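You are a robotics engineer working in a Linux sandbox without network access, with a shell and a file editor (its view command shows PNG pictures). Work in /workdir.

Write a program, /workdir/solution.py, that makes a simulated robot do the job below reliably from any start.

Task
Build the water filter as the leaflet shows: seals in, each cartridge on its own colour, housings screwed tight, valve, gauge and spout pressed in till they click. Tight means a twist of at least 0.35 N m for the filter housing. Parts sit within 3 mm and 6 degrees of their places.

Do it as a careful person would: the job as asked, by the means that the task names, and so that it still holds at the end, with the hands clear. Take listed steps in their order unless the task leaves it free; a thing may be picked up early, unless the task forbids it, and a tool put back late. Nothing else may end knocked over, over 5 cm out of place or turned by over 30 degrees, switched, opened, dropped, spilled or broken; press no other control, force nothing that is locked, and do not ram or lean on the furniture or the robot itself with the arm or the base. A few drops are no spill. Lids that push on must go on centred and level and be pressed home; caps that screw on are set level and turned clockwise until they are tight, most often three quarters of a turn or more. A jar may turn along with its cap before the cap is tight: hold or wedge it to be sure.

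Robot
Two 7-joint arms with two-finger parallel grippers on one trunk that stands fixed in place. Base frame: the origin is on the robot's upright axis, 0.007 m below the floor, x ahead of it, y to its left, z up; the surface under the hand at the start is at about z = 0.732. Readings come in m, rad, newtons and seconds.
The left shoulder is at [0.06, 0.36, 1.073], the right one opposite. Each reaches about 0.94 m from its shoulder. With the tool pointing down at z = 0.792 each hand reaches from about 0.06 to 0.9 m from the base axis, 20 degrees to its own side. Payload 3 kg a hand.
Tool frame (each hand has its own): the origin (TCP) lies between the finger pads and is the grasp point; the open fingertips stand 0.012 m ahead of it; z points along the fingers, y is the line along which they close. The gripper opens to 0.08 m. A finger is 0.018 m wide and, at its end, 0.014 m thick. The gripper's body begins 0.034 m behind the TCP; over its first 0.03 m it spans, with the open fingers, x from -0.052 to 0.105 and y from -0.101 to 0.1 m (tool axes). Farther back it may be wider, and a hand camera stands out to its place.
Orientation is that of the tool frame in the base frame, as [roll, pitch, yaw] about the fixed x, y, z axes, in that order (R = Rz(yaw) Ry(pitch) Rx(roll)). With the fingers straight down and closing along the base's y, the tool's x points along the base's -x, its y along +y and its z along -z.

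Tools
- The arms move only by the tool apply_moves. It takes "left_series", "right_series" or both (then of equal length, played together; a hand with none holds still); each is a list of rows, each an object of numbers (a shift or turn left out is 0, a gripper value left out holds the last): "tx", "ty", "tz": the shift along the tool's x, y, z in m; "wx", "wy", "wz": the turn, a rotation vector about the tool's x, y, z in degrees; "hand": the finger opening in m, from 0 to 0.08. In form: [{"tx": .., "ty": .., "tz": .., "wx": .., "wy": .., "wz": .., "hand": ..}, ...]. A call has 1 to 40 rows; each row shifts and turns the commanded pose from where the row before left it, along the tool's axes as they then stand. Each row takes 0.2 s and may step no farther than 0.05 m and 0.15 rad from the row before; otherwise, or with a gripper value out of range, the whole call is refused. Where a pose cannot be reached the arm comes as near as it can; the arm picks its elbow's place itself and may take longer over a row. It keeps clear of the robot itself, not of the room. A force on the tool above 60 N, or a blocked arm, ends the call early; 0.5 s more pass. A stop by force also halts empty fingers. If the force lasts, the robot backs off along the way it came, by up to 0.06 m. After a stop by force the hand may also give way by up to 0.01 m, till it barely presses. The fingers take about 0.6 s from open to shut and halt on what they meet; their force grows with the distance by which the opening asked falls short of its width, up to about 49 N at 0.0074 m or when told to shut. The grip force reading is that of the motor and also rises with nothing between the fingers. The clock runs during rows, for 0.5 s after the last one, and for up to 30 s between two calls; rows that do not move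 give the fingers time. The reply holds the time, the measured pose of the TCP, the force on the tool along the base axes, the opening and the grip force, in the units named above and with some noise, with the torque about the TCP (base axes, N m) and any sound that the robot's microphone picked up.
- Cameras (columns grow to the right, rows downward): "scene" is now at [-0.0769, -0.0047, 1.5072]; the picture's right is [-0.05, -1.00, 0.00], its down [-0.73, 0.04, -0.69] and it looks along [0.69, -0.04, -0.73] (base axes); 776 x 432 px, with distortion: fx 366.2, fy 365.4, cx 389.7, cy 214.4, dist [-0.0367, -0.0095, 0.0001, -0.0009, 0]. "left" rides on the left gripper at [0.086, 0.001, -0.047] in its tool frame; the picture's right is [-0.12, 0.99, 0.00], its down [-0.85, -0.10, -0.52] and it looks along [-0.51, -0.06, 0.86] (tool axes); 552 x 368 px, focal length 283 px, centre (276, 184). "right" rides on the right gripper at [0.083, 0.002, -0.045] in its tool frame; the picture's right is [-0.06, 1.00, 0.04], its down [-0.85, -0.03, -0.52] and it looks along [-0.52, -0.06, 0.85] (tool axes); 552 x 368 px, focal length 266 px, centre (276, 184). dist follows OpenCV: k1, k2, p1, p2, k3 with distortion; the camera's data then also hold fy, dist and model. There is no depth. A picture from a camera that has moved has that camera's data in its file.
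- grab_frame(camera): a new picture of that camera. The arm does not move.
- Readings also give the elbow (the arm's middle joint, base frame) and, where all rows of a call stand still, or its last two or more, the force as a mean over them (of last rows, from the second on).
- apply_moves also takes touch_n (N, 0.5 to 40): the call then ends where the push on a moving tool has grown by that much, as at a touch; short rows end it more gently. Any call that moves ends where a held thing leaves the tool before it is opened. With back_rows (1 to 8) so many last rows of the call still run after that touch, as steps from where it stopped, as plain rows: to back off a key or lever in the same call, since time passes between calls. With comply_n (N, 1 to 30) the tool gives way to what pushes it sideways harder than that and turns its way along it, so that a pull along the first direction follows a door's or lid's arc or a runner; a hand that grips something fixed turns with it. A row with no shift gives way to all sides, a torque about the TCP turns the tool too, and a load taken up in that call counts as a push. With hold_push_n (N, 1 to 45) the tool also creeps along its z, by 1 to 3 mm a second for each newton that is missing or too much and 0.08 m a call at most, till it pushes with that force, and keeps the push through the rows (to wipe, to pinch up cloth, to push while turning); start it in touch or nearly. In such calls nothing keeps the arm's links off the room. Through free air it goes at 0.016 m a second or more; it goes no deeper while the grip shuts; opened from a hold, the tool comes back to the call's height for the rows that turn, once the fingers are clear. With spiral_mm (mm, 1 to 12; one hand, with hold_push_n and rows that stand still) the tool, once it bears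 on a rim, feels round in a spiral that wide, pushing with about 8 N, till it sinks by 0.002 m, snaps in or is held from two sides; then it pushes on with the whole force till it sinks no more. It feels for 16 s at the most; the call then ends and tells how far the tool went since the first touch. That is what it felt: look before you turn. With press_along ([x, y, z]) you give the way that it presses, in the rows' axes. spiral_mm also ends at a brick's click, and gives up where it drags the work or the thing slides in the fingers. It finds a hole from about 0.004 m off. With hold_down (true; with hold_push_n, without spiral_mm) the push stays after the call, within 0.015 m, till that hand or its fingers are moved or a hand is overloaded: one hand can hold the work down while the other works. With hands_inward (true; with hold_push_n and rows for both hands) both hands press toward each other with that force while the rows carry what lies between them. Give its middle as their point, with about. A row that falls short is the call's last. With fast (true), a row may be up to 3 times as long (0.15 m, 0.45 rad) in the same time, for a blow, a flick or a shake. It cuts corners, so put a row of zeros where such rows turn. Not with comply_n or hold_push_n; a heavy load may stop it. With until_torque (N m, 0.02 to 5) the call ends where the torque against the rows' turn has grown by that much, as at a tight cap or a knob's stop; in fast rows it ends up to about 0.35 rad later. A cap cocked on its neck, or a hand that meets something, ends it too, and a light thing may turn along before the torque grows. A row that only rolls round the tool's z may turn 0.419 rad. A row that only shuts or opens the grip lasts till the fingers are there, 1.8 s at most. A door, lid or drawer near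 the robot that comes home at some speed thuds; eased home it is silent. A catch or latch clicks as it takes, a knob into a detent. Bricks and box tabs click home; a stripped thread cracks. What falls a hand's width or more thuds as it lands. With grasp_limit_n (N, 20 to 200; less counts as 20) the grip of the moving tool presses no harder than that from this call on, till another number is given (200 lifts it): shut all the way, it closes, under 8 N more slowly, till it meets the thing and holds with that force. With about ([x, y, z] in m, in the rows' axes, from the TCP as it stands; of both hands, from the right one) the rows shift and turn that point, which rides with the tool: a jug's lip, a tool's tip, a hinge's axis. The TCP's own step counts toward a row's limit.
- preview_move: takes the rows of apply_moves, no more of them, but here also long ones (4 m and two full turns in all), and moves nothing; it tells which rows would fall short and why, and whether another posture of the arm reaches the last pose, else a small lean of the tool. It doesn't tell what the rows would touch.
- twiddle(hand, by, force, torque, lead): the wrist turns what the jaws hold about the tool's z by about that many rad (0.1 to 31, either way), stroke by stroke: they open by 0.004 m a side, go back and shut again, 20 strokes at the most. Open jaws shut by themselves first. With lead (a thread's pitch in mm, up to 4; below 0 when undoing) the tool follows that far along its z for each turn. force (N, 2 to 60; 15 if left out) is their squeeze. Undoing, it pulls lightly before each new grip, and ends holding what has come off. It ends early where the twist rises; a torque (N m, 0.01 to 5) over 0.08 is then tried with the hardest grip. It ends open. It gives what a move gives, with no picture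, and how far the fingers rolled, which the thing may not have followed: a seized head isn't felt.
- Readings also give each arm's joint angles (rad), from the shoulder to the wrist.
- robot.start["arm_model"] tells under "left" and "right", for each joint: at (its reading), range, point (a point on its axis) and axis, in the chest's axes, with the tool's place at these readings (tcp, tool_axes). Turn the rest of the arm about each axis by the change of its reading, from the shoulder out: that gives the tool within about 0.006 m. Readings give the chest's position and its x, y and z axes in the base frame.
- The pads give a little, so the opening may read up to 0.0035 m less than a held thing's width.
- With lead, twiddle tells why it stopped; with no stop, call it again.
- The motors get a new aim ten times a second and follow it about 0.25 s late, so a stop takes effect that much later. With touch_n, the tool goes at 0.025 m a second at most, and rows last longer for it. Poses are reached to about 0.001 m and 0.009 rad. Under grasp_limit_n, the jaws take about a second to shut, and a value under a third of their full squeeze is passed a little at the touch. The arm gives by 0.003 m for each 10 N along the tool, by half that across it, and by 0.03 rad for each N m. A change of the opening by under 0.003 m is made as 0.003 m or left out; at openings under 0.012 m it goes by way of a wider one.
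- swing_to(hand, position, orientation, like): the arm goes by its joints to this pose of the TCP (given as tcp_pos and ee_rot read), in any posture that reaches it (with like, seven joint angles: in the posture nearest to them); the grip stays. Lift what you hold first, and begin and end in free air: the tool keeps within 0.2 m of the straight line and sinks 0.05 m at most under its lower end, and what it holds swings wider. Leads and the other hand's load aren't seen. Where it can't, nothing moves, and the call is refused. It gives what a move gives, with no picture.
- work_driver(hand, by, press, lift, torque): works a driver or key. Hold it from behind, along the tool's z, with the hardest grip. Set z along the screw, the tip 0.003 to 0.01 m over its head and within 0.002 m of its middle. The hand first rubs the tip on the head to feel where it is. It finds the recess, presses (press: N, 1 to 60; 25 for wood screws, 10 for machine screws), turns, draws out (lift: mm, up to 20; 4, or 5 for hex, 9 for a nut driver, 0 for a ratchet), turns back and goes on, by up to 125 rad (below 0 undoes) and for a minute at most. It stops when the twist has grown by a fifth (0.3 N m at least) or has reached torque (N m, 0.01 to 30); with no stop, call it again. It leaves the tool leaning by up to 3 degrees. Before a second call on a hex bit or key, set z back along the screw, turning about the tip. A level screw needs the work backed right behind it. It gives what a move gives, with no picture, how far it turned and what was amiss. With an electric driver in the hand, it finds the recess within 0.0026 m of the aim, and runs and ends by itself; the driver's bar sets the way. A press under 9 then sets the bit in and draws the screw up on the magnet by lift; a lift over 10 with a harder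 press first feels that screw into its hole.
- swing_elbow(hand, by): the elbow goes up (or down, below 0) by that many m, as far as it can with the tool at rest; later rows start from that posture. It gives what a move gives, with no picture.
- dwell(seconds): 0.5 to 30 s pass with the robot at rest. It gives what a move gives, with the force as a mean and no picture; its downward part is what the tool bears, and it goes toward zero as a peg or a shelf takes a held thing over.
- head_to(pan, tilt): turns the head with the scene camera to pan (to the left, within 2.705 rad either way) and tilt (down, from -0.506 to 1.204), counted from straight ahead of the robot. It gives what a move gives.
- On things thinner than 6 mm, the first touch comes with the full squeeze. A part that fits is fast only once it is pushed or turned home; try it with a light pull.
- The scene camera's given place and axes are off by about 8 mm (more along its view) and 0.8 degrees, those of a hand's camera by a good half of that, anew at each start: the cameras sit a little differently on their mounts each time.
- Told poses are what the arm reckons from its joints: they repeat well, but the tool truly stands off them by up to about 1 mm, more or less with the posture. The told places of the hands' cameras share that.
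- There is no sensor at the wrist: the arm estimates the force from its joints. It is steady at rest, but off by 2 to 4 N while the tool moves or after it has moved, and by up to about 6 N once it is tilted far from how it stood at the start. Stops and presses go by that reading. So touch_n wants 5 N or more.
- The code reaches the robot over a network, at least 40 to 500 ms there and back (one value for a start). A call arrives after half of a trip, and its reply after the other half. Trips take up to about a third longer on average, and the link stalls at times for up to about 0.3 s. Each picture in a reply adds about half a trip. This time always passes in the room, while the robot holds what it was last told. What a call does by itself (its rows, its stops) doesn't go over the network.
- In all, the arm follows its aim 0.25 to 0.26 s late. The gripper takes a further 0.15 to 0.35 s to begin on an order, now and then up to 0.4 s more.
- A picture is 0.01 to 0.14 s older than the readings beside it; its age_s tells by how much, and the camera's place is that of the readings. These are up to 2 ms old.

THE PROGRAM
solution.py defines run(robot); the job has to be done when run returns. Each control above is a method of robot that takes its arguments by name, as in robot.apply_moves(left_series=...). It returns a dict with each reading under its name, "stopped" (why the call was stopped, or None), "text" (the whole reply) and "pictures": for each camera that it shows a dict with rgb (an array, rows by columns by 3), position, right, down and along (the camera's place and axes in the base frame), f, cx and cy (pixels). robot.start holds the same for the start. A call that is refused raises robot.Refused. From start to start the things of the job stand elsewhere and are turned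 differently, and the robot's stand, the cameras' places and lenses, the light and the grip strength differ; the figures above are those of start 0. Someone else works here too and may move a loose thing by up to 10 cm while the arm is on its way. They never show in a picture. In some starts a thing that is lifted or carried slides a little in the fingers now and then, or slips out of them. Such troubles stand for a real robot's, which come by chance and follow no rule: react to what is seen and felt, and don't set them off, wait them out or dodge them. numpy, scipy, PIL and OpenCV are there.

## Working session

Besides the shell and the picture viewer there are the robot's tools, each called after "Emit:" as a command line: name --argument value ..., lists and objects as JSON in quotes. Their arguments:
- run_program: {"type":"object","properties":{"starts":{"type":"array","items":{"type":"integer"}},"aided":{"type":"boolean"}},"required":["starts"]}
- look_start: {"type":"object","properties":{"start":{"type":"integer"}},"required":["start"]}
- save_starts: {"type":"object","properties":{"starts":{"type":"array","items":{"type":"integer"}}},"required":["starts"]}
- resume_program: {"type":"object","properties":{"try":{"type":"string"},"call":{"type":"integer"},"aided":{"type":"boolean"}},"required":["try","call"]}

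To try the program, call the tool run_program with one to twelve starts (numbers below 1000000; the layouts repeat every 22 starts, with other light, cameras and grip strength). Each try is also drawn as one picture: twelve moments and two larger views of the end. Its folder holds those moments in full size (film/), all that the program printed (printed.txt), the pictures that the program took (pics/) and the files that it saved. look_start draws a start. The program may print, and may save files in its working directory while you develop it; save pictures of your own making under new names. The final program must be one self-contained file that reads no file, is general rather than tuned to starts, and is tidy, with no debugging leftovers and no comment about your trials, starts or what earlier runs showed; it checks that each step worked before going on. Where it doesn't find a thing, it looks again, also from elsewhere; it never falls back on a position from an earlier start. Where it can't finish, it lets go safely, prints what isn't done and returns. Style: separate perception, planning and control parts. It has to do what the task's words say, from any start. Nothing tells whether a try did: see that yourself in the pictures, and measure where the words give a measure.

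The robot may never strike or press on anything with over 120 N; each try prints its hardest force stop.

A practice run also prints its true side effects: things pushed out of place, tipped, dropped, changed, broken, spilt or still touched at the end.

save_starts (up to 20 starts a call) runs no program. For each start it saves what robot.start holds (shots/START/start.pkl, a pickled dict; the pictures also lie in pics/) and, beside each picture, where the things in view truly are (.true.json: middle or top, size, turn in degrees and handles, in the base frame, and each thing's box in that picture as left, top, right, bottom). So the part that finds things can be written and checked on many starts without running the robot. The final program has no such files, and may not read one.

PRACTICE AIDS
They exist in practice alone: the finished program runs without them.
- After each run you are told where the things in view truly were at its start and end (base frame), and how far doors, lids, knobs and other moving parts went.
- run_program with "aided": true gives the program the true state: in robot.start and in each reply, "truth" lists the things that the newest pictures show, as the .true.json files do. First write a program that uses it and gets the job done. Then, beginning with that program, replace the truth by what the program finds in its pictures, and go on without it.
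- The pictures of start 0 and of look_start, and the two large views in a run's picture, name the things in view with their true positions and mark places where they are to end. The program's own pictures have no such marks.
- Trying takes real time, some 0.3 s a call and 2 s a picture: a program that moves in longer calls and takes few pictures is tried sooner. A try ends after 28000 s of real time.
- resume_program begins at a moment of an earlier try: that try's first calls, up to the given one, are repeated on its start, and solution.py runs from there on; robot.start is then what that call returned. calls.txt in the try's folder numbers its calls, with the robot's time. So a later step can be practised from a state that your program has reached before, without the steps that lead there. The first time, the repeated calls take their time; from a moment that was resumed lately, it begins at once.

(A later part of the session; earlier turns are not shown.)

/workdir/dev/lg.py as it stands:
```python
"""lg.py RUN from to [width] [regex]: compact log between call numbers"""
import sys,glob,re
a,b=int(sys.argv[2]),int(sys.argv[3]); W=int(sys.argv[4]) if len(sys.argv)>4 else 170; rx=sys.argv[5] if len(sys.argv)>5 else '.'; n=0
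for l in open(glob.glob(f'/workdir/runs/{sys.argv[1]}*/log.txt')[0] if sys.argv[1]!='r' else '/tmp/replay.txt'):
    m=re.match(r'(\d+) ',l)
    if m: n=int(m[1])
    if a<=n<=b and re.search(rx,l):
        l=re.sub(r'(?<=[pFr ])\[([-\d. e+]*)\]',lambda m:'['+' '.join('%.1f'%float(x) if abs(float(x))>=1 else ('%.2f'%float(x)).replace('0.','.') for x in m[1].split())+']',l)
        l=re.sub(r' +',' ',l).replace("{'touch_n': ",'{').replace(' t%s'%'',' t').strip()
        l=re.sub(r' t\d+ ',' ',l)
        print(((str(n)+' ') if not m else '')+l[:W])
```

```bash
cd /workdir && python dev/lg.py 041_start4 100 330 210 'PRINT|=====|in_seat|relocate|pick|left the|load slid|heard|stroke|refresh spout|found spout' | head -70
```

```text
110 found spout 0.02 [579.7 -447.6 807.7]
110 found spout 0.01 [648.1 -469.4 813.4]
110 in_seat 0.05 [117.6 -45.7 30.1] r[-4.0 .13 149.6] TE [-26.1 -192.2 -97.2] yaw 85.0 tilt 81
110 found spout 0.07 [638.8 -421.4 738.6]
110 found spout 0.19 [608.3 -438.8 750.1]
116 found spout 0.10 [512.0 -330.2 738.6]
116 found spout 0.08 [606.9 -340.2 751.1]
116 relocate spout moved [.00 .00 .00] 0.0deg TE [29.7 2.5 2.4] yaw 85.0 tilt 81
123 found spout 0.04 [609.4 -432.3 738.6]
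123 found spout 0.09 [556.0 -297.7 738.6]
123 found spout 0.11 [569.3 -287.1 760.6]
123 relocate spout moved [-15.7 110.7 27.5] 148.7deg TE [17.0 -111.7 -23.7] yaw 85.0 tilt 81
123 ===== spout
129 found spout 0.03 [592.8 -326.8 766.0]
129 found spout 0.09 [515.6 -336.2 738.6]
129 found spout 0.04 [472.1 -447.0 751.1]
129 relocate spout moved [.00 .00 .00] 0.0deg TE [17.0 -111.7 -23.7] yaw 85.0 tilt 81
129 PRINT spout: the spout is not where it was
160 found spout 0.01 [654.3 -482.5 813.4]
160 in_seat 0.05 [110.6 -43.9 29.2] r[-6.6 -.88 -178.8] TE [-13.2 -192.9 -99.7] yaw 85.0 tilt 81
160 found spout 0.10 [617.6 -440.8 738.6]
160 found spout 0.23 [607.5 -436.8 750.1]
167 found spout 0.06 [531.6 -319.6 738.6]
167 found spout 0.12 [756.9 -488.1 750.1]
167 relocate spout moved [.00 .00 .00] 0.0deg TE [15.3 -116.2 2.4] yaw 85.0 tilt 81
173 found spout 0.14 [517.3 -329.4 738.6]
173 found spout 0.07 [459.8 -421.5 761.5]
173 relocate spout moved [-90.2 107.4 .00] 174.2deg TE [90.8 -115.0 2.4] yaw 85.0 tilt 81
173 ===== spout
181 found spout 0.04 [517.9 -333.4 738.6]
181 found spout 0.12 [604.0 -349.7 738.6]
181 found spout 0.17 [625.1 -460.8 751.1]
181 relocate spout moved [67.1 -57.3 22.3] 175.8deg TE [22.2 -56.2 -19.9] yaw 85.0 tilt 81
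181 pick ['right tilt 80 w9 cost 8.1', None]
185 refresh spout moved [-2.1 -2.3 .00] 8.2deg sup 0.14 like 0.21 TE [24.3 -53.5 -19.9] yaw 85.0 tilt 81
185 PRINT spout: the spout is not where it was
219 found spout 0.01 [652.7 -482.8 813.4]
219 in_seat 0.04 [118.1 -42.2 28.8] r[.72 -1.2 -30.2] TE [-1.1 -141.1 -97.9] yaw 85.0 tilt 81
219 found spout 0.08 [505.9 -319.3 738.6]
219 found spout 0.09 [572.8 -151.6 760.6]
225 found spout 0.01 [565.0 -382.0 738.6]
225 found spout 0.07 [519.3 -436.1 738.6]
225 found spout 0.17 [608.4 -438.2 750.1]
225 relocate spout moved [27.6 -50.7 2.8] 166.2deg TE [-1.7 -.07 -1.0] yaw 85.0 tilt 81
225 ===== spout
231 found spout 0.23 [607.8 -439.9 741.4]
231 found spout 0.14 [608.0 -440.1 738.6]
231 found spout 0.12 [625.9 -438.0 750.1]
231 relocate spout moved [-2.0 -.28 .00] 2.2deg TE [.34 .24 -1.0] yaw 85.0 tilt 81
231 pick ['right tilt 100 w9 cost 11.5', None]
234 refresh spout moved [1.3 1.2 .00] 1.3deg sup 0.56 like 0.28 TE [-.90 -.92 -1.0] yaw 85.0 tilt 81
246 load slid [5.9 .35 -2.1] r[-1.6 -2.3 .95] in base [119.1 -51.2 167.8] r[-.93 -1.3 -92.8] sup [.21 .44 .28 .54 .76 .65] d [.21 .18 .20] TE [.45 3.8 -.11] yaw 175.0 tilt 3 | base 1.59 0.05] yaw -89.0 tilt 0
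253 load slid [-.20 .07 -.54] r[-.28 -.25 .41] in base [115.2 -43.8 165.1] r[-.27 -.36 -90.0] sup [.23 .31 .29 .68 .68 .64] d [.21 .24 .20] TE [.89 4.2 .02] yaw 178.0 tilt 2 | base 1.78 0.05] yaw -89.0 tilt 0
258 load slid [-1.6 -.06 1.7] r[.20 -1.4 .20] in base [115.7 -44.6 48.7] r[.36 -1.1 -91.1] sup [.32 .33 .28 .69 .75 .60] d [.31 .24 .20] TE [-.36 2.3 .43] yaw 178.0 tilt 1 | base 2.06 0.05] yaw -89.0 tilt 0
264 refresh spout moved [-.92 1.4 -.01] 2.0deg sup 0.54 like 0.56 [116.1 -43.6 30.4] r[1.1 .22 -92.6] TE [.57 2.5 -.70] yaw 175.0 tilt 0
264 stroke 1.62 of 1.62 right tilt 0 w9 cost 1.8
279 refresh spout moved [.65 .32 .00] 2.4deg sup 0.44 like 0.62 [114.0 -44.0 30.5] r[.70 .88 2.1] TE [-2.5 .11 -.71] yaw -92.0 tilt 0
279 stroke -0.04 of -0.04 right tilt 0 w9 cost 0.3
288 r rows1 p[621.7 -274.6 887.4] F[-2.3 -2.0 10.6] T[ 0.05 -0.07 -0.1 ] w9.0 ['heard: snap']
294 refresh spout moved [.30 .25 .00] 2.2deg sup 0.40 like 0.64 [117.0 -45.4 27.4] r[-.67 -1.3 2.1] TE [-2.1 -.20 -.62] yaw -93.0 tilt 0
295 PRINT The water filter is built.
295 PRINT real 955 cpu 314
```

```bash
cd /workdir && python dev/lg.py 041_start3 100 330 210 'PRINT|=====|in_seat|relocate|pick|left the|load slid|heard|stroke|refresh' | head -70
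```

```text
104 in_seat 0.01 [117.2 -43.8 26.3] r[-.39 -.26 -63.9] TE [400.0 18.4 -92.2] yaw 61.0 tilt 90
112 relocate spout moved [55.3 -8.7 5.3] 168.8deg TE [.02 1.7 -.41] yaw 61.0 tilt 90
112 ===== spout
119 relocate spout moved [.63 .64 .00] 0.7deg TE [-.58 1.1 -.41] yaw 61.0 tilt 90
119 pick ['right tilt 107 w9 cost 3.2', 'right tilt 107 w9 cost 15.1']
122 refresh spout moved [-.14 -3.1 .00] 6.0deg sup 0.54 like 0.53 TE [-.71 4.2 -.41] yaw 61.0 tilt 90
141 relocate spout moved [2.0 -5.7 -6.7] 6.0deg TE [-.16 -.34 .33] yaw -131.0 tilt 93
141 pick ['right tilt 70 w9 cost 6.6', None]
144 refresh spout moved [.06 -.31 .00] 1.2deg sup 0.66 like 0.61 TE [-.16 -.05 .33] yaw -131.0 tilt 93
152 refresh base moved [.00 .00 .00] 0.0deg sup 0.00 like 0.95 TE [.61 -.17 .95] yaw 174.0 tilt 0
152 PRINT spout: the base is not where it was
196 in_seat 0.02 [112.1 -41.8 26.4] r[2.0 .04 117.6] TE [38.4 142.6 -97.8] yaw -126.0 tilt 92
202 relocate spout moved [-.91 -.12 .00] 2.2deg TE [1.1 -.71 -.52] yaw -126.0 tilt 92
202 ===== spout
208 relocate spout moved [-.47 -.45 .00] 1.2deg TE [1.6 -.26 -.52] yaw -126.0 tilt 92
208 pick ['right tilt 70 w9 cost 6.7', None]
211 refresh spout moved [.89 -.19 .00] 0.3deg sup 0.63 like 0.72 TE [.75 -.08 -.52] yaw -126.0 tilt 92
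219 refresh base moved [.00 .00 .00] 0.0deg sup 0.00 like 0.95 TE [.76 -.26 .95] yaw 174.0 tilt 0
219 PRINT spout: the base is not where it was
263 in_seat 0.02 [111.5 -39.1 26.7] r[4.1 -2.0 116.8] TE [38.9 144.1 -99.1] yaw -124.0 tilt 92
269 relocate spout moved [.22 .15 .00] 0.2deg TE [.37 -1.4 -.43] yaw -124.0 tilt 92
269 ===== spout
275 relocate spout moved [.27 .57 .00] 0.4deg TE [.08 -2.0 -.43] yaw -124.0 tilt 92
275 pick ['right tilt 70 w9 cost 6.6', None]
278 refresh spout moved [.58 -.69 .00] 0.4deg sup 0.60 like 0.64 TE [-.48 -1.3 -.43] yaw -124.0 tilt 92
290 refresh base moved [.45 .21 .00] 0.1deg sup 0.82 like 0.67 TE [.27 -.46 .95] yaw 174.0 tilt 0
290 load slid [-.53 -.02 -.14] r[-.38 -.39 -.29] in base [116.6 -43.0 165.8] r[-.63 -.41 150.4] sup [.55 .39 .82 .00] d [.20 .11] TE [.16 .42 -.37] yaw -34.0 tilt 1 | base 5 -0.45 0.95] yaw 174.0 tilt 0
293 refresh base moved [.01 -.03 .00] 0.0deg sup 0.82 like 0.64 TE [.14 -.42 .95] yaw 174.0 tilt 0
293 load slid [-.11 -.03 .07] r[-.79 .18 -.30] in base [114.8 -44.1 48.8] r[.11 -.09 150.7] sup [.63 .40 .81 .00] d [.24 .11] TE [-.11 -.47 -.58] yaw -35.0 tilt 1 | base -0.4 0.95] yaw 174.0 tilt 0
299 refresh base moved [-.76 -.19 .00] 0.0deg sup 0.73 like 0.85 TE [.76 -.21 .95] yaw 174.0 tilt 0
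299 refresh spout moved [.32 -.23 -.01] 1.0deg sup 0.49 like 0.61 [114.9 -43.7 30.2] r[-.71 -.19 151.7] TE [-.31 -.08 -.79] yaw -34.0 tilt 0
299 stroke -2.65 of -2.65 left tilt 0 w9 cost 0.3
304 refresh base moved [-.03 -.06 .00] 0.1deg sup 0.83 like 0.77 TE [.79 -.15 .95] yaw 174.0 tilt 0
313 refresh base moved [-.18 .60 .00] 0.0deg sup 0.80 like 0.90 TE [.97 -.75 .95] yaw 174.0 tilt 0
313 refresh spout moved [-.81 -.18 .00] 1.4deg sup 0.48 like 0.69 [114.8 -43.9 30.3] r[-.10 .59 1.3] TE [1.8 -.10 -.82] yaw 174.0 tilt 0
313 stroke -0.02 of -0.02 left tilt 0 w9 cost 0.2
316 refresh base moved [.38 .24 .00] 0.1deg sup 0.72 like 0.91 TE [.59 -.99 .95] yaw 174.0 tilt 0
321 l rows1 p[413.9 -147.6 887.6] F[-.80 -.30 10.5] T[ 0.27 -0.1 0. ] w9.0 ['heard: snap']
327 refresh base moved [-.16 -.21 .00] 0.2deg sup 0.78 like 0.89 TE [.75 -.77 .95] yaw 174.0 tilt 0
327 refresh spout moved [-.25 -.33 .00] 1.0deg sup 0.45 like 0.72 [115.3 -44.0 28.0] r[-.05 -.06 1.2] TE [1.1 -.52 .20] yaw 174.0 tilt 0
329 PRINT The water filter is built.
329 PRINT real 1012 cpu 261
```

```bash
cd /workdir && cat src/f_world.py src/g_views.py
```

```text
class World:
    """What is known of the table and the things on it."""

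    def __init__(self, table):
        self.table, self.things, self.clutter, self.extent = table, [], None, None
        self.mounted = {}

    def all_of(self, *kinds):
        return [thing for thing in self.things if thing.kind in kinds]

    def loose(self, kind):
        return [thing for thing in self.all_of(kind) if thing not in self.mounted]

    def forget(self, thing):
        self.things = [known for known in self.things if known is not thing]

    @property
    def base(self):
        return self.all_of(BASE)[0]

    def set_table(self, height):
        """Corrects the table's height, and with it that of all things."""
        for thing in self.things:
            thing.pose = raised(thing.pose, height - self.table)
        self.table = height

    def mount(self, thing):
        """From now on the thing goes wherever the base goes."""
        self.mounted[thing] = inverse(self.base.pose) @ thing.pose

    def move_base(self, frame):
        self.base.pose = frame
        self.follow_base()

    def follow_base(self):
        for thing, frame in self.mounted.items():
            thing.pose = self.base.pose @ frame

    def mark_extent(self):
        """Notes the area between the things as a part of the table that is surely there."""
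        self.extent = Delaunay(np.vstack([apply(thing.pose, thing.kind.corners)[:, :2] for thing in self.things]))

    def on_table(self, points):
        """Tells for each point whether it lies well within the known part of the table."""
        return (self.extent.find_simplex((points[..., None, :] + 0.04 * heading(circle(8)))[..., :2]) >= 0).all(-1)

    def ground_distance(self, points, table=True):
        """Distance from the low things that have no model, and from the table."""
        height = points[..., 2] - self.table
        distance = height if table else np.full(height.shape, np.inf)
        return distance if self.clutter is None else np.minimum(distance, self.clutter.distance(points, height))

    def visible(self, points, eyes, balls, slack):
        """Tells for each point whether nothing known hides it from its eye; slack is the depth to which it may lie in a body."""
        depth, _ = cast(self.things, eyes, points - eyes)
        return (depth > 1 - slack / norm(points - eyes)) & ~hidden_by_balls(eyes, points, balls)


def cast(things, eyes, rays, through=None):
    """For each ray the parameter at which it meets the first solid, and the number of that solid's colour.

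    The rays pass through the clear parts of one thing only.
    """
    eyes, along = np.broadcast_to(eyes, rays.shape), unit(rays)
    depth, colour = np.full(len(rays), np.inf), np.zeros(len(rays), int)
    for thing in things:
        offset = thing.middle - eyes
        near = np.nonzero((offset * offset).sum(1) - (offset * along).sum(1) ** 2 < thing.kind.reach ** 2)[0]
        local = inverse(thing.pose)
        origin, ray = apply(local, eyes[near]), rays[near] @ local[:3, :3].T
        for solid in thing.looks if len(near) else ():
            if solid.colour != "clear" or thing is not through:
                hit = solid.first_hit(origin, ray)
                first = hit < depth[near]
                depth[near[first]], colour[near[first]] = hit[first], COLOURS.index(solid.colour)
    return depth, colour


# ======================================================================================
# Perception
# ======================================================================================

OPPONENT = np.array([[0.2, 0.2, 0.2], [0.9, -0.9, 0], [-0.45, -0.45, 0.9]], np.float32)


def ramp(values, low, high):
    return np.clip((values - low) / (high - low), 0, 1)


def sample(image, pixels):
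    """An image's values at pixel positions; zero outside it."""
    pixels = pixels.astype(np.float32)
    return cv2.remap(image, pixels[..., 0], pixels[..., 1], cv2.INTER_LINEAR)


def backdrop(light, plain):
    """The table's brightness across a picture, followed smoothly from its usual value over the plain pixels."""
    values, level = light[::6, ::6], 0.0
    for tolerance, blur in ((0.4, 40), (0.25, 20), (0.15, 10)):
        weight = (plain[::6, ::6] * np.exp(-((values - level) / tolerance) ** 2)).astype(np.float32)
        level = level + ndimage.gaussian_filter(weight * (values - level), blur) / (ndimage.gaussian_filter(weight, blur) + 0.04)
    return cv2.resize(level, light.shape[::-1])


def camera_pose(picture):
    return pose_from_axes(picture["position"], [picture["right"], picture["down"], picture["along"]])


@dataclass(eq=False)
class Camera:
    """A hand's camera: its told pose on the tool, its true pose in the told one, and the table's colour as it sees it."""
    mount: np.ndarray
    pose: np.ndarray = field(default_factory=lambda: np.eye(4))
    grey: np.ndarray = None


class View:
    """A picture with its camera's geometry and the parts of it that the robot covers."""

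    def __init__(self, picture, camera, balls):
        self.picture, self.camera, self.balls = picture, camera, balls
        self.rgb, self.told = picture["rgb"], camera_pose(picture)
        self.focal, self.centre = picture["f"], np.array([picture["cx"], picture["cy"]]) - 0.5
        self.lens = np.array([[self.focal, 0, self.centre[0]], [0, self.focal, self.centre[1]], [0, 0, 1]])

    @property
    def pose(self):
        return self.told @ self.camera.pose

    def project(self, points):
        """Pixel positions and depths."""
        local = apply(inverse(self.pose), points)
        depth = np.maximum(local[..., 2], 1e-4)
        return self.focal * local[..., :2] / depth[..., None] + self.centre, depth

    @cached_property
    def cover(self):
        """The depth at which the robot blocks each pixel."""
        cover = np.full(self.rgb.shape[:2], 9.0, np.float32)
        pixels, depths = self.project(self.balls[:, :3])
        for index in np.argsort(-depths):
            if depths[index] > max(1.3 * self.balls[index, 3], 0.03):
                slant = np.hypot(1, norm(pixels[index] - self.centre) / self.focal)
                radius = self.focal * (self.balls[index, 3] + 3 * MM) / depths[index] * min(slant, 1.4)
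                cv2.circle(cover, tuple(int(value) for value in pixels[index]), int(radius), float(depths[index]), -1)
        cover[:3], cover[-3:], cover[:, :3], cover[:, -3:] = 0, 0, 0, 0
        return cover

    def shows(self, points):
        """Tells for each point whether it lies in the picture, with nothing of the robot before it."""
        pixels, depth = self.project(points)
        column, line = np.moveaxis(np.clip(pixels.round(), 0, np.array(self.cover.shape[::-1]) - 1).astype(int), -1, 0)
        return self.cover[line, column] > depth

    @cached_property
    def balanced(self):
        """The picture scaled so that the table is about 1 in each channel."""
        return cv2.GaussianBlur((self.rgb / self.camera.grey).astype(np.float32), (0, 0), 0.7)

    @cached_property
    def tone(self):
        return self.balanced @ OPPONENT.T

    @cached_property
    def colours(self):
        """For each colour, how much each pixel looks like it."""
        red, green, blue = np.moveaxis(np.log(self.balanced + 0.08), -1, 0)
        warm, cool, light = red - green, blue - green, np.log(self.balanced.mean(-1) + 0.02)
        chroma = np.hypot(warm, cool)
        reddish = ramp(np.minimum(warm, warm + cool), 0.2, 0.55)
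        rough = cv2.morphologyEx(light, cv2.MORPH_GRADIENT, np.ones((3, 3)))
        light = light - backdrop(light, (chroma < 0.08) & (rough < 0.12))
        white = ramp(chroma, 0.3, 0.15) * ramp(light, 0.03, 0.55)
        shaded = ramp(chroma, 0.25, 0.15) * ramp(light, -0.45, -0.2) * ramp(cv2.blur(warm, (3, 3)), 0.025, 0.075)
        return {"table": ramp(chroma, 0.16, 0.08) * ramp(np.abs(light + 0.1), 0.5, 0.35) * ramp(rough, 0.25, 0.15),
                "white": np.maximum(white, 0.45 * shaded),
                "paper": cv2.morphologyEx(white, cv2.MORPH_CLOSE, np.ones((15, 15))),
                "black": ramp(chroma, 0.4, 0.2) * ramp(light, -0.08, -0.7),
                "blue": ramp(cool - warm, 0.25, 0.7),
                "clear": ramp(cool - warm, 0.03, 0.13),
                "red": reddish,
                "orange": ramp(warm - cool, 0.6, 1.0) * ramp(warm, 0.28, 0.4) * (1 - reddish),
                "wood": ramp(np.minimum(warm, -cool), 0.05, 0.16) * ramp(warm - cool, 1.1, 0.8),
                "brass": ramp(-cool, 0.1, 0.35) * ramp(warm, 0, 0.1),
                "metal": ramp(chroma, 0.3, 0.15) * ramp(rough, 0.15, 0.5)}

    def flattened(self, image, grid, height):
        """An image of this view laid onto a level grid."""
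        local = inverse(self.pose)[:3] @ np.array([[0, grid.step, grid.low[0]], [grid.step, 0, grid.low[1]], [0, 0, height], [0, 0, 1]])
        flat = cv2.warpPerspective(image, self.lens @ local, grid.shape[::-1], flags=cv2.INTER_LINEAR | cv2.WARP_INVERSE_MAP)
        lines, columns = np.ogrid[:grid.shape[0], :grid.shape[1]]
        flat[local[2, 0] * columns + local[2, 1] * lines + local[2, 2] < 0.02] = 0
        return flat

    def rays(self, columns, lines):
        """The rays through pixels, each as long as it takes to reach a depth of one."""
        local = np.stack([columns - self.centre[0], lines - self.centre[1], np.full(lines.shape, self.focal)], -1)
        return local.reshape(-1, 3) @ self.pose[:3, :3].T / self.focal

    def scene(self, things, stride=4):
        """For each pixel the depth of the known thing that it shows, and the number of that thing's colour."""
        lines, columns = np.mgrid[:self.rgb.shape[0]:stride, :self.rgb.shape[1]:stride] + (stride - 1) / 2
        depth, colours = (values.reshape(lines.shape).repeat(stride, 0).repeat(stride, 1)[:self.rgb.shape[0], :self.rgb.shape[1]]
                          for values in cast(things, place(self.pose), self.rays(columns, lines)))
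        return np.minimum(depth, self.cover).astype(np.float32), colours.astype(np.uint8)

    def pixels_of(self, thing, others):
        """Evenly spread pixels at which the thing should show: their lines and columns, and the colours due there."""
        corners = self.project(apply(thing.pose, thing.kind.corners))[0]
        low, high = np.clip([corners.min(0), corners.max(0)], 0, self.cover.shape[::-1]).astype(int)
        stride = max(1, int(np.sqrt(np.prod(high - low) / 900)))
        lines, columns = np.mgrid[low[1]:high[1]:stride, low[0]:high[0]:stride].reshape(2, -1)
        eye, rays = place(self.pose), self.rays(columns, lines)
        depth, colours = cast([thing], eye, rays, thing)
        shown = np.nonzero(depth < self.cover[lines, columns])[0]
        shown = shown[depth[shown] <= cast(others, eye, rays[shown], thing)[0]]
        return lines[shown], columns[shown], colours[shown], stride ** 2


@dataclass
class Outline:
    """Points on a thing's visible edges, with their tangents, the colours on both sides and the edges' own colours."""
    points: np.ndarray
    tangents: np.ndarray
    sides: np.ndarray
    colours: np.ndarray

    def __getitem__(self, chosen):
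        return Outline(self.points[chosen], self.tangents[chosen], self.sides[chosen], self.colours[chosen])

    @property
    def changes(self):
        """How the tone should change across each edge."""
        return (TONES[self.sides[:, 0]] - TONES[self.sides[:, 1]]) @ OPPONENT.T


def outline(thing, eye, step, others=()):
    pieces = [solid.contour(apply(inverse(thing.pose), eye), step) for solid in thing.looks]
    points, tangents = map(np.vstack, zip(*pieces))
    points, tangents = apply(thing.pose, points), tangents @ thing.pose[:3, :3].T
    colours = np.repeat([COLOURS.index(solid.colour) for solid in thing.looks], [len(piece[0]) for piece in pieces])
    rays = points - eye
    across = 0.35 * MM * unit(np.cross(tangents, rays))
    depth, sides = cast({thing, *others}, eye, np.vstack([rays + across, rays - across]), thing)
    visible = depth.reshape(2, -1).max(0) > 1 - 1.2 * MM / norm(rays)
    return Outline(points, tangents, sides.reshape(2, -1).T, colours)[visible]


@dataclass
class Match:
    """An outline's points with the edges that a view shows near them."""
    view: View
    thing: Thing
    points: np.ndarray
    edges: np.ndarray
    normals: np.ndarray
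    lengths: np.ndarray
    strengths: np.ndarray
    colours: np.ndarray

    def errors(self):
        """By how many pixels each point misses its edge, and how that changes when the point moves."""
        pixels, depth = self.view.project(apply(self.thing.pose, self.points))
        outward = ((pixels - self.view.centre) * self.normals).sum(1)
        slopes = np.column_stack([self.view.focal * self.normals, -outward]) / depth[:, None]
        return ((pixels - self.edges) * self.normals).sum(1), slopes @ self.view.pose[:3, :3].T


def match(thing, view, reach, others):
    """Looks across a thing's outline, as far as the reach, for the edges that suit it best; None if it does not show."""
    eye = place(view.pose)
    scale = view.focal / norm(thing.middle - eye)
    if not view.shows(apply(thing.pose, thing.kind.balls[:, :3])).any():
        return None
    step = max(3.5 / scale, thing.kind.reach / 30)
    line = outline(thing, eye, step, others)
    line = line[view.shows(line.points)]
    if len(line.points) < 6:
        return None
    pixels, _ = view.project(line.points)
    along = view.project(line.points + step * line.tangents)[0] - pixels
    lengths, along = norm(along), unit(along)
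    normals = along[:, ::-1] * (1, -1)
    window = np.clip(reach * scale, 1.5, 30)
    offsets = np.arange(-np.ceil(2 * window) - 2, np.ceil(2 * window) + 3) / 2
    strip = pixels[:, None] + offsets[:, None] * normals[:, None]
    profile = sum(sample(view.tone, strip + side * along[:, None]) for side in (-1, 0, 1)) / 3
    change = profile[:, 2:] - profile[:, :-2]
    size = norm(change)
    suits = np.einsum("nsc,nc->ns", unit(change), unit(line.changes))
    shady = 0.5 if thing.kind.mark.colour == "white" else 0.15
    suits = np.where(norm(line.changes)[:, None] > 0.1, shady + (1 - shady) * ramp(suits, 0.0, 0.8), 0.8)
    strength = (np.tanh(size / (profile[:, 1:-1, 0] + 0.25) / 0.09) * suits)[:, 1:-1]
    peaks = (size[:, 1:-1] >= size[:, 2:]) & (size[:, 1:-1] >= size[:, :-2])
    best = (peaks * strength * np.exp(-(offsets[2:-2] / window) ** 2)).argmax(1)
    rows = np.arange(len(best))
    before, at, after = (size[rows, best + shift] for shift in range(3))
    offset = offsets[best + 2] + 0.5 * np.clip(0.5 * (before - after) / np.minimum(before - 2 * at + after, -1e-9), -1, 1)
    return Match(view, thing, apply(inverse(thing.pose), line.points), pixels + offset[:, None] * normals, normals, lengths,
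                 (peaks * strength)[rows, best], line.colours)


class Unknown:
    """A thing or a camera whose pose is in doubt: by so much along and about the given axes."""

    def __init__(self, owner, shifts, turns, frame=None):
        self.owner, self.first, self.change = owner, owner.pose, np.zeros(6)
        self.doubt = np.concatenate([np.broadcast_to(shifts, 3) * MM, np.broadcast_to(turns, 3) * DEG])
        self.frame = frame if frame is not None else np.eye(4) if isinstance(owner, Camera) else pose(owner.middle)

    def slopes(self, found, slopes):
        """How a match's errors change with this pose."""
        if self.owner is found.thing:
            frame, sign = self.frame @ pose(self.change[:3]), 1
        else:
            frame, sign = found.view.told, -(self.owner is found.view.camera)
        levers = apply(found.thing.pose, found.points) - place(frame)
        return sign * np.hstack([slopes @ frame[:3, :3], np.cross(levers, slopes) @ frame[:3, :3]])

    def changed(self, change):
        return self.frame @ pose(change[..., :3], rotation(change[..., 3:])) @ inverse(self.frame) @ self.first

    def move(self, step):
        self.change += step
        self.owner.pose = self.changed(self.change)


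def on_table(thing, shift=8.0, turn=10.0, height=0.7, tilt=0.1):
    return Unknown(thing, (shift, shift, height), (tilt, tilt, turn))


def fit(unknowns, views, others, reach=6 * MM):
    """Moves things and cameras till the things' outlines lie on the edges in the views."""
    things = [unknown.owner for unknown in unknowns if isinstance(unknown.owner, Thing)]
    stiffness = np.concatenate([unknown.doubt for unknown in unknowns]) ** -2
    for window in np.geomspace(reach, 1.0 * MM, 3 + int(2 * np.log(reach / MM))):
        matches = list(filter(None, (match(thing, view, window, [*things, *others]) for thing in things for view in views)))
        if not matches:
            return
        errors, slopes, weights, widths = [], [], [], []
        for found in matches:
            error, slope = found.errors()
            errors.append(error)
            slopes.append(np.hstack([unknown.slopes(found, slope) for unknown in unknowns]))
            weights.append(found.strengths * found.lengths / (4 + found.lengths.sum() / 120))
            widths.append(np.full(len(error), 0.4 + 0.3 * window * found.view.focal / norm(found.thing.middle - place(found.view.pose))))
        errors, slopes, weights, widths = map(np.concatenate, (errors, slopes, weights, widths))
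        change, step = np.concatenate([unknown.change for unknown in unknowns]), np.zeros(len(stiffness))
        for softness in (3, 2, 1.5, 1, 1, 1):
            weighted = slopes.T * (weights / (1 + ((errors + slopes @ step) / (softness * widths)) ** 2) ** 2)
            step = -np.linalg.solve(weighted @ slopes + np.diag(stiffness), weighted @ errors + stiffness * change)
        for unknown, part in zip(unknowns, step.reshape(-1, 6)):
            unknown.move(part)


def slide(thing, views, others, step, counts):
    """Shifts a thing by up to so many steps along each axis, to where its outline best parts the colours; tells how well."""
    shifts = step * (np.indices(2 * np.array(counts) + 1).reshape(3, -1, 1).T[0] - counts)[:, None]
    met, shown = np.zeros((2, len(shifts)))
    for view in views:
        if view.shows(thing.middle):
            eye = place(view.pose)
            line = outline(thing, eye, thing.kind.reach / 8, others)
            line = line[line.sides[:, 0] != line.sides[:, 1]]
            if len(line.points):
                across = max(0.8 * step, norm(thing.middle - eye) / view.focal) * unit(np.cross(line.tangents, line.points - eye))
                one, two = (sample(view.tone, view.project(line.points + side * across + shifts)[0]) for side in (1, -1))
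                change = np.einsum("snc,nc->sn", one - two, unit(line.changes)) / (one[..., 0] + two[..., 0] + 0.5)
                seen = view.shows(line.points + shifts)
                met, shown = met + (np.tanh(change / 0.07) * seen).sum(1), shown + seen.sum(1)
    scores = met / (shown + 60)
    thing.pose = shifted(thing.pose, shifts[scores.argmax(), 0])
    return max(scores.max(), 0)


def sheen(thing, frames, views, others, width):
    """For poses near a chrome thing's own, how well its outline parts streaky metal from a calmer background."""
    met, count, metal = np.zeros(len(frames)), 0, COLOURS.index("metal")
    steps, weights = width * mm(-3.6, -2.2, -0.8, 0.8, 2.2, 3.6), (0.3, 0.3, 1, -0.6, -0.4)
    for view in views:
        eye = place(view.pose)
        line = outline(thing, eye, 5 * MM, others)
        line = line[((line.sides == metal).sum(1) == 1) & view.shows(line.points)]
        if len(line.points):
            outward = unit(np.cross(line.tangents, line.points - eye)) * np.where(line.sides[:, 1:] == metal, 1, -1)
            points = apply(frames @ inverse(thing.pose), np.vstack(line.points[:, None] + steps[:, None] * outward[:, None]))
            light = sample(np.log(view.tone[..., 0] + 0.1), view.project(points)[0]).reshape(len(frames), -1, len(steps))
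            met, count = met + (np.tanh(np.abs(np.diff(light)) / 0.12) @ weights).sum(1), count + len(line.points)
    return met / (count + 40)


def fit_chrome(unknown, views, others):
    """Moves a held chrome thing to the pose with the best sheen, among ever closer random guesses.

    It counts as having slid between the pads only where that fits clearly better.
    """
    thing, random, best = unknown.owner, np.random.default_rng(0), np.zeros((1, 6))
    for scatter, width in ((1, 1.6), (0.35, 1.3), (0.14, 1), (0.05, 1)):
        seeds = np.vstack([best, np.zeros((5, 6))])
        guesses = np.vstack([best, random.choice(seeds, 3000) + scatter * random.standard_t(5, (3000, 6))])
        frames, squares = unknown.changed(guesses * unknown.doubt), guesses ** 2
        scores = sheen(thing, frames, views, others, width) - 0.004 * squares.sum(1) - 0.04 * np.tanh(2 * squares[:, ::2].sum(1))
        best, thing.pose = guesses[np.argsort(-scores)[:25]], frames[scores.argmax()]


def fit_resting(thing, views, others, reach=6 * MM, **doubt):
    """Fits a thing that rests at a known height; that may give a little in the fit, for the cameras' own errors."""
    height = thing.middle[2]
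    fit([on_table(thing, **{"tilt": thing.kind.wobble, **doubt})], views, others, reach)
    thing.pose = raised(thing.pose, height - thing.middle[2])


def support(thing, views, others):
    """The share of a thing's outline, colour by colour, that lies on edges in the views; less if little of it shows."""
    shown, met, extent = np.zeros(len(COLOURS)), np.zeros(len(COLOURS)), 0.0
    for found in filter(None, (match(thing, view, 1.5 * MM, others) for view in views)):
        scale = found.view.focal / norm(thing.middle - place(found.view.pose))
        close = np.exp(-0.5 * (found.errors()[0] / (0.6 + 0.2 * thing.kind.grain * scale)) ** 2)
        np.add.at(shown, found.colours, found.lengths)
        np.add.at(met, found.colours, found.lengths * found.strengths * close)
        extent += found.lengths.sum() / scale
    weights = np.sqrt(shown)
    return (weights * met / (shown + 3)).sum() / (weights.sum() + 1e-9) * np.tanh(extent / (3 * thing.kind.reach))


def likeness(thing, views, others):
    """How well the views show, colour by colour, the thing's colours where they are due."""
    shown, met = np.zeros((2, len(COLOURS)))
    for view in views:
        lines, columns, colours, area = view.pixels_of(thing, others)
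        for colour in set(colours):
            values = view.colours[COLOURS[colour]][lines, columns][colours == colour]
            shown[colour] += area * len(values)
            met[colour] += area * ramp(values, 0, 0.5).sum()
    weights = shown ** 0.3
    return np.exp((weights * np.log((met + 2) / (shown + 4) + 0.05)).sum() / (weights.sum() + 1e-9)) - 0.05


def credit(thing, views, others):
    """How far the views bear out that the thing is there: about 0.1 where it isn't and 0.6 where it is."""
    return support(thing, views, others) * likeness(thing, views, others)


def dial_turn(gauge, views):
    """By how much a gauge's needle and scale are turned from where its pose has them; None if they do not show clearly."""
    angles, scores = wrap(circle(360)), np.zeros(360)
    shifts = Grid(mm(-1.5, -1.5), mm(1.6, 1.6), 0.3 * MM).points(0).reshape(-1, 1, 1, 3)
    marks = apply(gauge.pose, apply(turned(EZ, angles), DIAL_MARKS) + shifts)
    for view in views:
        if view.shows(marks[0, ::30]).all() and angle_between(place(view.pose) - gauge.middle, gauge.pose[:3, 2]) < 55 * DEG:
            green = sample(view.balanced[..., 1], view.project(marks)[0].reshape(len(shifts), -1, 2))
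            green = green.reshape(marks.shape[:-1]).mean(-1).min(0)
            scores += 1 - green / np.median(green)
    best = scores.argmax()
    rival = scores[np.abs(wrap(angles - angles[best])) > 15 * DEG].max()
    return angles[best] if scores[best] > 1.15 * rival + 0.01 else None


def table_colour(views, height):
    points = Grid((0.42, -0.4), (0.85, 0.35), 0.01).points(height).reshape(-1, 3)
    return np.median(np.vstack([view.rgb[tuple(view.project(points[view.shows(points)])[0].astype(int).T[::-1])] for view in views]), 0)
```

```bash
cd /workdir && cat src/m_planning.py
```

```text
# ======================================================================================
# Planning
# ======================================================================================

FAR = 0.05
FINGERS = 2 * len(FINGER_BALLS)
APPROACH = 0.06
LIFT = 0.07


class Failure(Exception):
    """A step could not be planned or did not work."""


@dataclass
class Limb:
    """One arm as it stands: its joints, its tool's pose, its opening and what it holds."""
    arm: Arm
    joints: np.ndarray
    tool: np.ndarray
    opening: float
    load: Thing = None
    grasp: Grasp = None

    def put(self, tool):
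        self.tool = tool
        if self.load:
            self.load.pose = tool @ inverse(self.grasp.frame)

    def carried_balls(self):
        """Balls of the hand and its load, in the tool's frame."""
        balls = hand_balls(self.opening)
        return balls if self.load is None else np.vstack([balls, carried(inverse(self.grasp.frame), self.load.kind.balls)])

    def balls(self, joints=None):
        tool, links = self.arm.shape(self.joints if joints is None else joints)
        return np.concatenate([carried(tool, self.carried_balls()), links], -2)


@dataclass
class Stop:
    """A short straight path of the tool, with a posture for each of its poses."""
    hand: str
    tools: np.ndarray
    joints: np.ndarray
    cost: float


def batches(items, size=500):
    return [items[start:start + size] for start in range(0, len(items), size)]


def crowding(room, least, ample):
    """The cost of having little room; infinite below the least."""
    return np.where(room < least, np.inf, 2.5 * np.clip((ample - room) / (ample - least), 0, 1) ** 2)


class Planner:
    """Finds postures and ways for the arms among the things of a world."""

    def __init__(self, world, limbs):
        self.world, self.limbs, self.random = world, limbs, np.random.default_rng(0)

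    def rooms(self, balls, skip=(), table=True):
        """The free room round each ball, as far as it matters."""
        flat = balls.reshape(-1, 4)
        room = np.minimum(self.world.ground_distance(flat[:, :3], table) - flat[:, 3] + 1.5 * MM, FAR)
        loads = [limb.load for limb in self.limbs.values()]
        for thing in self.world.things:
            if thing not in skip and thing not in loads:
                near = np.nonzero(norm(flat[:, :3] - thing.middle) - flat[:, 3] < thing.kind.reach + FAR)[0]
                if len(near):
                    distance = thing.kind.distance(apply(inverse(thing.pose), flat[near, :3]))
                    room[near] = np.minimum(room[near], distance - flat[near, 3])
        return room.reshape(balls.shape[:-1])

    def hand_cost(self, tools, openings, skip=(), touched=(), floor=0.0):
        """How tight it is for the hand along paths of poses (paths by poses); the fingers may meet what is touched."""
        costs = np.zeros(len(tools))
        for batch in batches(np.arange(len(tools))):
            balls = hand_balls(np.broadcast_to(openings[batch, None], tools[batch].shape[:-2]))
            balls = np.concatenate([apply(tools[batch], balls[..., :3]), balls[..., 3:]], -1)
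            fingers = self.rooms(balls[..., :FINGERS, :], (*skip, *touched), table=False).min((-1, -2))
            fingers[(balls[..., 2] - balls[..., 3]).min((-1, -2)) < floor] = 0
            palm = self.rooms(balls[..., FINGERS:, :], skip).min((-1, -2))
            costs[batch] = 0.6 * crowding(fingers, 2.2 * MM, 7 * MM) + crowding(palm, 4 * MM, 18 * MM)
        return costs

    def arm_room(self, hand, joints):
        """The room that the links have from the things, and the hand from the robot's own body."""
        tool, links = self.limbs[hand].arm.shape(joints)
        front = carried(tool, np.vstack([CAMERA_BALLS, PALM_BALLS[:22:3]]))
        own = np.minimum(ball_gap(front, links[..., :-3, :]), ball_gap(np.concatenate([front, links[..., 6:, :]], -2), TRUNK_BALLS))
        return np.minimum(self.rooms(links).min(-1), own + 0.01)

    def postures(self, hand, paths, rounds, avoid=None, haste=0.1):
        """The best postures along each path of poses (paths by poses) and their costs; each round tries one more."""
        limb = self.limbs[hand]
        options = limb.arm.solve(paths.reshape(-1, 4, 4)).reshape(*paths.shape[:2], -1, 7)
        strain = limb.arm.strain(options).max(1) + haste * np.nan_to_num(limb.arm.travel(options[:, 0], limb.joints))
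        strain[~(np.abs(np.diff(options, axis=1)).max((1, 3), initial=0) < 0.9)] = np.inf
        joints, costs = np.full(paths.shape[:2] + (7,), np.nan), np.full(len(paths), np.inf)
        for _ in range(rounds):
            best = strain.argmin(1)
            rows = np.nonzero(strain.min(1) < costs)[0]
            if not len(rows):
                break
            chosen = options[rows, :, best[rows]]
            room = self.arm_room(hand, chosen).min(-1)
            if avoid is not None:
                room = np.minimum(room, ball_gap(limb.balls(chosen), avoid).min(-1) - 0.01)
            total = strain[rows, best[rows]] + crowding(room, 0.003, 0.05)
            better = total < costs[rows]
            costs[rows[better]], joints[rows[better]] = total[better], chosen[better]
            strain[rows] = np.where(limb.arm.travel(options[rows, 0], chosen[:, None, 0]) < 0.15, np.inf, strain[rows])
        return joints, costs

    def stops(self, hand, paths, costs, **options):
        """The best postures along the paths whose costs are finite, and the costs with theirs added."""
        joints = np.full(paths.shape[:2] + (7,), np.nan)
        costs, live = np.array(costs, float), np.nonzero(np.isfinite(costs))[0]
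        for batch in batches(live):
            joints[batch], extra = self.postures(hand, paths[batch], 3 if len(live) > 400 else 10, **options)
            costs[batch] += extra
        return joints, costs

    def best_stop(self, hand, paths, costs, **options):
        joints, costs = self.stops(hand, paths, costs, **options)
        best = costs.argmin()
        return Stop(hand, paths[best], joints[best], costs[best]) if np.isfinite(costs[best]) else None

    # ---- ways between postures

    def posture_room(self, hand, joints):
        limb = self.limbs[hand]
        balls = limb.balls(joints)
        room = np.minimum(self.rooms(balls).min(-1), self.arm_room(hand, joints) + 0.015)
        return np.minimum(room, ball_gap(balls, self.limbs[other(hand)].balls()) - 0.01)

    def route(self, hand, goal):
        """Postures that lead to the goal, joined by straight lines in the joints' space; None if there is no way."""
        tries = ((0.03, 30), (0.03, 80), (0.02, 30), (0.02, 80), (0.012, 30), (0.012, 80))
        return next(filter(None, (self.route_within(hand, goal, margin, count) for margin, count in tries)), None)

    def route_within(self, hand, goal, margin, count):
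        """A route that keeps a margin except near its ends, among so many scattered postures."""
        arm, start = self.limbs[hand].arm, self.limbs[hand].joints
        ends = np.array([start, goal])
        end_rooms = self.posture_room(hand, ends)

        def free(joints):
            allowed = end_rooms - 0.003 + 0.1 * arm.travel(joints[:, None], ends)
            return self.posture_room(hand, joints) >= np.minimum(allowed.min(1), margin)

        def clear(a, b):
            shares = np.linspace(0, 1, int(arm.travel(a, b) / 0.012) + 3)[1:-1, None]
            return all(free(a + part * (b - a)).all() for part in (shares[2::5], shares) if len(part))

        if clear(start, goal):
            return [goal]
        nodes = self.via_postures(arm, start, goal, count)
        nodes = np.vstack([ends, nodes[free(nodes)]])
        way = lazy_path(arm.travel(nodes[:, None], nodes) + 0.15, lambda i, j: clear(nodes[i], nodes[j]))
        return way and list(nodes[way[1:]])

    def via_postures(self, arm, start, goal, count):
        """Postures worth passing through: raised ones near the straight way, and scattered ones."""
        line = start + np.linspace(0, 1, 5)[:, None] * (goal - start)
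        raised = np.vstack([line - lift * np.eye(7)[1] for lift in (0.12, 0.3, 0.55)])
        tools = arm.tool(np.array([start, goal]))
        away = [np.array([shifted(tool, height * EZ) for height in (0.05, 0.12, 0.22, 0.34)] + [backed(tool, 0.08)]) for tool in tools]
        options = [arm.solve(poses) for poses in away]
        near = [option[np.nan_to_num(arm.travel(option, end), nan=9).argmin()] for group, end in zip(options, (start, goal))
                for option in group]
        loose = self.random.choice(raised, count)
        loose = loose + self.random.normal(size=(count, 7)) * (0.3, 0.2, 0.25, 0.3, 0.5, 0.4, 0.6)
        nodes = np.vstack([raised, near, loose])
        return nodes[np.isfinite(arm.strain(nodes))]

    def rest_posture(self, hand):
        """The arm drawn aside, out of the other's way and out of the head camera's view."""
        side = 1 if hand == "left" else -1
        tools = np.array([[pose((x, side * 0.5, self.world.table + 0.44)) @ turned(EZ, yaw) @ DOWN]
                          for x in (0.3, 0.36) for yaw in (-1.2, 0, 1.2)])
        return self.best_stop(hand, tools, np.repeat([0.0, 0.3], 3), haste=0.5).joints[0]

    # ---- places to look from

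    def viewpoint(self, hand, points, mount, distance=0.22, elevation=55 * DEG, unlike=(), unrolled=(), work=()):
        """A posture from which the hand's camera sees the points.

        The view is unlike the given directions, and the picture's right is unlike the unrolled ones.
        It leaves the other arm room for the postures of its work.
        """
        limb, target = self.limbs[hand], np.mean(points, axis=0)
        sides = np.array([np.cos(up) * heading(azimuth) + np.sin(up) * EZ
                          for up in np.array([8, 22, 38, 54, 70]) * DEG for azimuth in circle(16)] + [EZ])
        ranges = distance * np.array([1, 1.25, 1.6, 2.1])
        sides, ranges = np.tile(sides, (len(ranges), 1)), np.repeat(ranges, len(sides))
        eyes = target + ranges[:, None] * sides
        worker = replace(self.limbs[other(hand)], load=None)
        busy = np.vstack(worker.balls(np.vstack([worker.joints, *work])))
        seen = np.mean([self.world.visible(np.tile(point, (len(eyes), 1)), eyes, busy, slack=0.025) for point in points], axis=0)
        costs = 2.5 * np.log(ranges / distance) + 1.2 * (np.arcsin(sides[:, 2]) - elevation) ** 2 + 6 * (1 - seen)
        for side in unlike:
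            costs += 2.5 * (sides @ unit(side)) ** 4
        rolls = turned(EZ, circle(8))
        for batch in np.array_split(np.argsort(costs), 5):
            tools = (pose(eyes[batch], axes_along(-sides[batch]))[:, None] @ rolls @ inverse(mount)).reshape(-1, 1, 4, 4)
            balls = carried(tools[:, 0], limb.carried_balls())
            room = np.minimum(self.rooms(balls).min(-1), ball_gap(balls, busy) - 0.02)
            total = np.repeat(costs[batch], len(rolls)) + crowding(room, 0.018, 0.045)
            for right in unrolled:
                total += 2.5 * np.maximum(tools[:, 0, :3, 1] @ right, 0) ** 2
            stop = self.best_stop(hand, tools, total, avoid=busy, haste=0.8)
            if stop:
                return stop
        return None


def lazy_path(lengths, clear):
    """The shortest path from node 0 to node 1, asking as few edges as needed whether they are clear."""
    queue, done = [(lengths[0, 1], 0.0, [0])], set()
    for _ in range(400):
        while queue and queue[0][2][-1] in done:
            heapq.heappop(queue)
        if not queue:
            break
        _, length, way = heapq.heappop(queue)
        if len(way) > 1 and not clear(*way[-2:]):
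            continue
        if way[-1] == 1:
            return way
        done.add(way[-1])
        for node in set(range(len(lengths))) - done:
            total = length + lengths[way[-1], node]
            heapq.heappush(queue, (total + lengths[node, 1] * (node != 1), total, way + [node]))
    return None
```

```bash
cd /workdir && python dev/lg.py 041_start3 144 153 230; python dev/lg.py 041_start3 281 291 230; cat dev/c3.py dev/snap.py
```

```text
144 pic right
144 refresh spout moved [.06 -.31 .00] 1.2deg sup 0.66 like 0.61 TE [-.16 -.05 .33] yaw -131.0 tilt 93
145 r rows5 {8.0} p[447.7 11.7 747.3] F[-.40 1.8 .70] T[-0.14 0.01 -0.03] w27.4
146 r grip 0 p[447.2 11.4 747.4] F[-1.6 .50 3.9] T[-0.21 0.17 0.02] w8.2
147 r rows5 p[447.7 11.3 816.8] F[1.3 1.7 -.40] T[-0.14 0.32 -0.19] w8.2
148 r swing p[481.5 -41.0 845.5] F[-.90 1.9 -.90] T[-0.1 -0.04 0.03] w8.2 q[ 0.28 0.5 0.53 2.08 -0.89 1.1 -1.4 ]
149 r swing p[479.1 -89.9 887.7] F[-.50 2.4 .50] T[-0.1 0.16 0.19] w8.2 q[ 0.23 0.51 0.58 1.96 -0.72 1.48 -1.98]
150 r swing p[453.2 -123.1 944.9] F[-.50 2.2 .70] T[0.18 0.15 0.56] w8.2 q[ 0.16 0.53 0.64 1.84 -0.57 1.86 -2.56]
151 r swing p[419.8 -141.2 1018.7] F[-.40 2.0 .50] T[0.08 0.05 0.5 ] w8.2 q[ 0.11 0.55 0.69 1.72 -0.41 2.24 -3.15]
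152 pic right
152 refresh base moved [.00 .00 .00] 0.0deg sup 0.00 like 0.95 TE [.61 -.17 .95] yaw 174.0 tilt 0
152 PRINT spout: the base is not where it was
153 r rows1 p[419.8 -141.1 1018.4] F[-.40 1.9 .60] T[0.09 0.06 0.48] w8.2
281 r rows5 p[443.3 18.3 817.1] F[.70 .80 .30] T[-0.05 0.11 0.04] w7.6
282 r swing p[478.9 -34.2 843.3] F[-.70 1.6 .10] T[-0.16 0.19 0.19] w7.6 q[ 0.38 0.47 0.44 2.1 -0.85 1.03 -1.46]
283 r swing p[478.1 -84.1 884.2] F[1.6 3.3 .70] T[-0.12 0.3 0.17] w7.6 q[ 0.29 0.5 0.51 1.97 -0.7 1.44 -2.03]
284 r swing p[452.1 -119.4 942.3] F[.50 1.9 1.4] T[0.09 0.04 0.37] w7.6 q[ 0.22 0.51 0.57 1.84 -0.55 1.83 -2.6 ]
285 r swing p[419.8 -140.7 1018.4] F[-.10 1.5 1.1] T[0.13 0.12 0.45] w7.6 q[ 0.14 0.54 0.65 1.72 -0.4 2.23 -3.16]
286 l swing p[416.8 304.1 967.8] F[.50 2.6 .70] T[-0.17 0.17 -0.01] w21.8 q[-0.21 -0.38 0.79 2.83 -1.06 0.95 -1.78]
287 l swing p[334.5 14.2 840.1] F[1.9 .40 -2.5] T[-0.18 -0.3 0.02] w21.8 q[ 0.02 0.23 0.83 2.63 -2.6 0.51 -3.19]
288 l swing p[308.8 -114.2 910.9] F[2.7 1.4 -1.4] T[-0.16 -0.11 -0.09] w21.8 q[ 0.28 0.22 0.85 2.43 -1.98 0.61 -2.85]
289 pic left
290 pic right
290 refresh base moved [.45 .21 .00] 0.1deg sup 0.82 like 0.67 TE [.27 -.46 .95] yaw 174.0 tilt 0
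290 load slid [-.53 -.02 -.14] r[-.38 -.39 -.29] in base [116.6 -43.0 165.8] r[-.63 -.41 150.4] sup [.55 .39 .82 .00] d [.20 .11] TE [.16 .42 -.37] yaw -34.0 tilt 1 | base 5 -0.45 0.95] yaw 174.0 tilt 0
291 r rows4 {12.0} p[420.4 -140.0 901.3] F[.20 1.1 1.9] T[0.32 0.07 0.66] w7.6
import sys; __name__='x'; A=sys.argv[1:]
exec(open('/workdir/dev/replay.py').read())
def views_of(run):
    R=records(run); start=decode(R[0][2])
    class Rb: pass
    rb=Rb(); rb.start=start; rig=Rig(rb); w=World(.73); sc=Scout(rig,Tactician(Planner(w,rig.limbs)),None); out={}
    for i,(n,k,r) in enumerate(R[1:],1):
        if isinstance(r,str): continue
        if n=='grab_frame':
            rig.picture=lambda c: decode(r)['pictures'][c]; v=sc.view(k['camera']); v.truth=r.get('truth',[]); v.hand=k['camera']; out[i]=v
        else: rig.note(r)
    for c in sc.cameras.values(): c.grey=table_colour([v for v in list(out.values())[:10] if v.camera is c],.725)
    return sc,out
def true_base(v):
    t=[t for t in v.truth if 'base' in t['name']]
    return t and flat_pose(*t[0]['centre'][:2],t[0]['foot_top_z'][0],t[0]['yaw']*DEG)

class REC: n=0; truth=[]
from functools import lru_cache
records=lru_cache(4)(records)
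@lru_cache(8)
def states(run): return pickle.load(open((glob.glob(f'/workdir/runs/{run}*/states.pkl')+[f'/workdir/data/states/{run}.pkl'])[0],'rb'))
def load_state(run,n,loose=False):
    """A builder as it was after call n, on a replay that goes on from there."""
    global REC,_logf
    S=states(run)[n]; rp=Replay(run); _logf=sys.stdout if os.environ.get('V') else open('/tmp/replay.txt','a'); REC=Rec(rp); b=Builder(REC); rp.i=REC.n=n
    w=b.world; w.table=S['table']; w.extent=None if S['extent'] is None else Delaunay(S['extent'])
    K={k.name:k for k in [BASE,LEAFLET,UNSEEN,*STOCK]}
    w.things=[Thing(K[k],p) for k,p,m in S['things']]
    for t,(k,p,m) in zip(w.things,S['things']):
        if m: w.mount(t)
    if S['clutter']:
        g=Grid((0,0),(1,1),.1); g.__dict__=S['clutter'][0]; w.clutter=Clutter(g,{}); w.clutter.gaps={k:v.astype(float) for k,v in S['clutter'][1].items()}
    for h,c in b.scout.cameras.items(): c.pose,c.grey=S['cams'][h]
    b.rig.aims=dict(S['aims']); b.parts={SEATS[s]:w.things[t] for s,t in S['parts'].items() if t is not None}
    b.rig.reply=next(r[2] for r in rp.R[n::-1] if r[0]!='grab_frame' and not isinstance(r[2],str))
    for h,l in b.rig.limbs.items():
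        l.joints,l.tool,l.opening,i,g=S['limbs'][h]; l.load=None if i is None else w.things[i]; l.grasp=g and Grasp(**{k:g[k] for k in ('frame','width','opening','cost')})
    return b
def views_at(run,n,calls):
    b=load_state(run,n); R=records(run); out=[]
    for i in calls:
        if R[i][0]=='grab_frame':
            bb=load_state(run,i-1); bb.scout.cameras=b.scout.cameras; v=bb.scout.view(R[i][1]['camera']); v.truth=R[i][2].get('truth',[]); v.n=i; out.append(v)
    return load_state(run,n),out
STATES={}; _keep={}
_binit=Builder.__init__
def _init(s,r): _binit(s,r); _keep['b']=s
Builder.__init__=_init
def snapshot(n):
    b=_keep.get('b')
    if not b: return
    w=b.world
    if _keep.get('c',0) is not w.clutter: _keep['c']=w.clutter; _keep['cd']=w.clutter and (w.clutter.grid.__dict__,{k:v.astype(np.float16) for k,v in w.clutter.gaps.items()})
    ix=lambda t: w.things.index(t) if t in w.things else None
    STATES[n]=dict(table=w.table,things=[(t.kind.name,t.pose,t in w.mounted) for t in w.things],clutter=_keep['cd'],extent=w.extent and w.extent.points,
        cams={h:(c.pose,c.grey) for h,c in b.scout.cameras.items()},aims=dict(b.rig.aims),parts={SEATS.index(s):ix(t) for s,t in b.parts.items() if s in SEATS},
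        limbs={h:(l.joints,l.tool,l.opening,ix(l.load),l.grasp and dict(l.grasp.__dict__)) for h,l in b.rig.limbs.items()})
```

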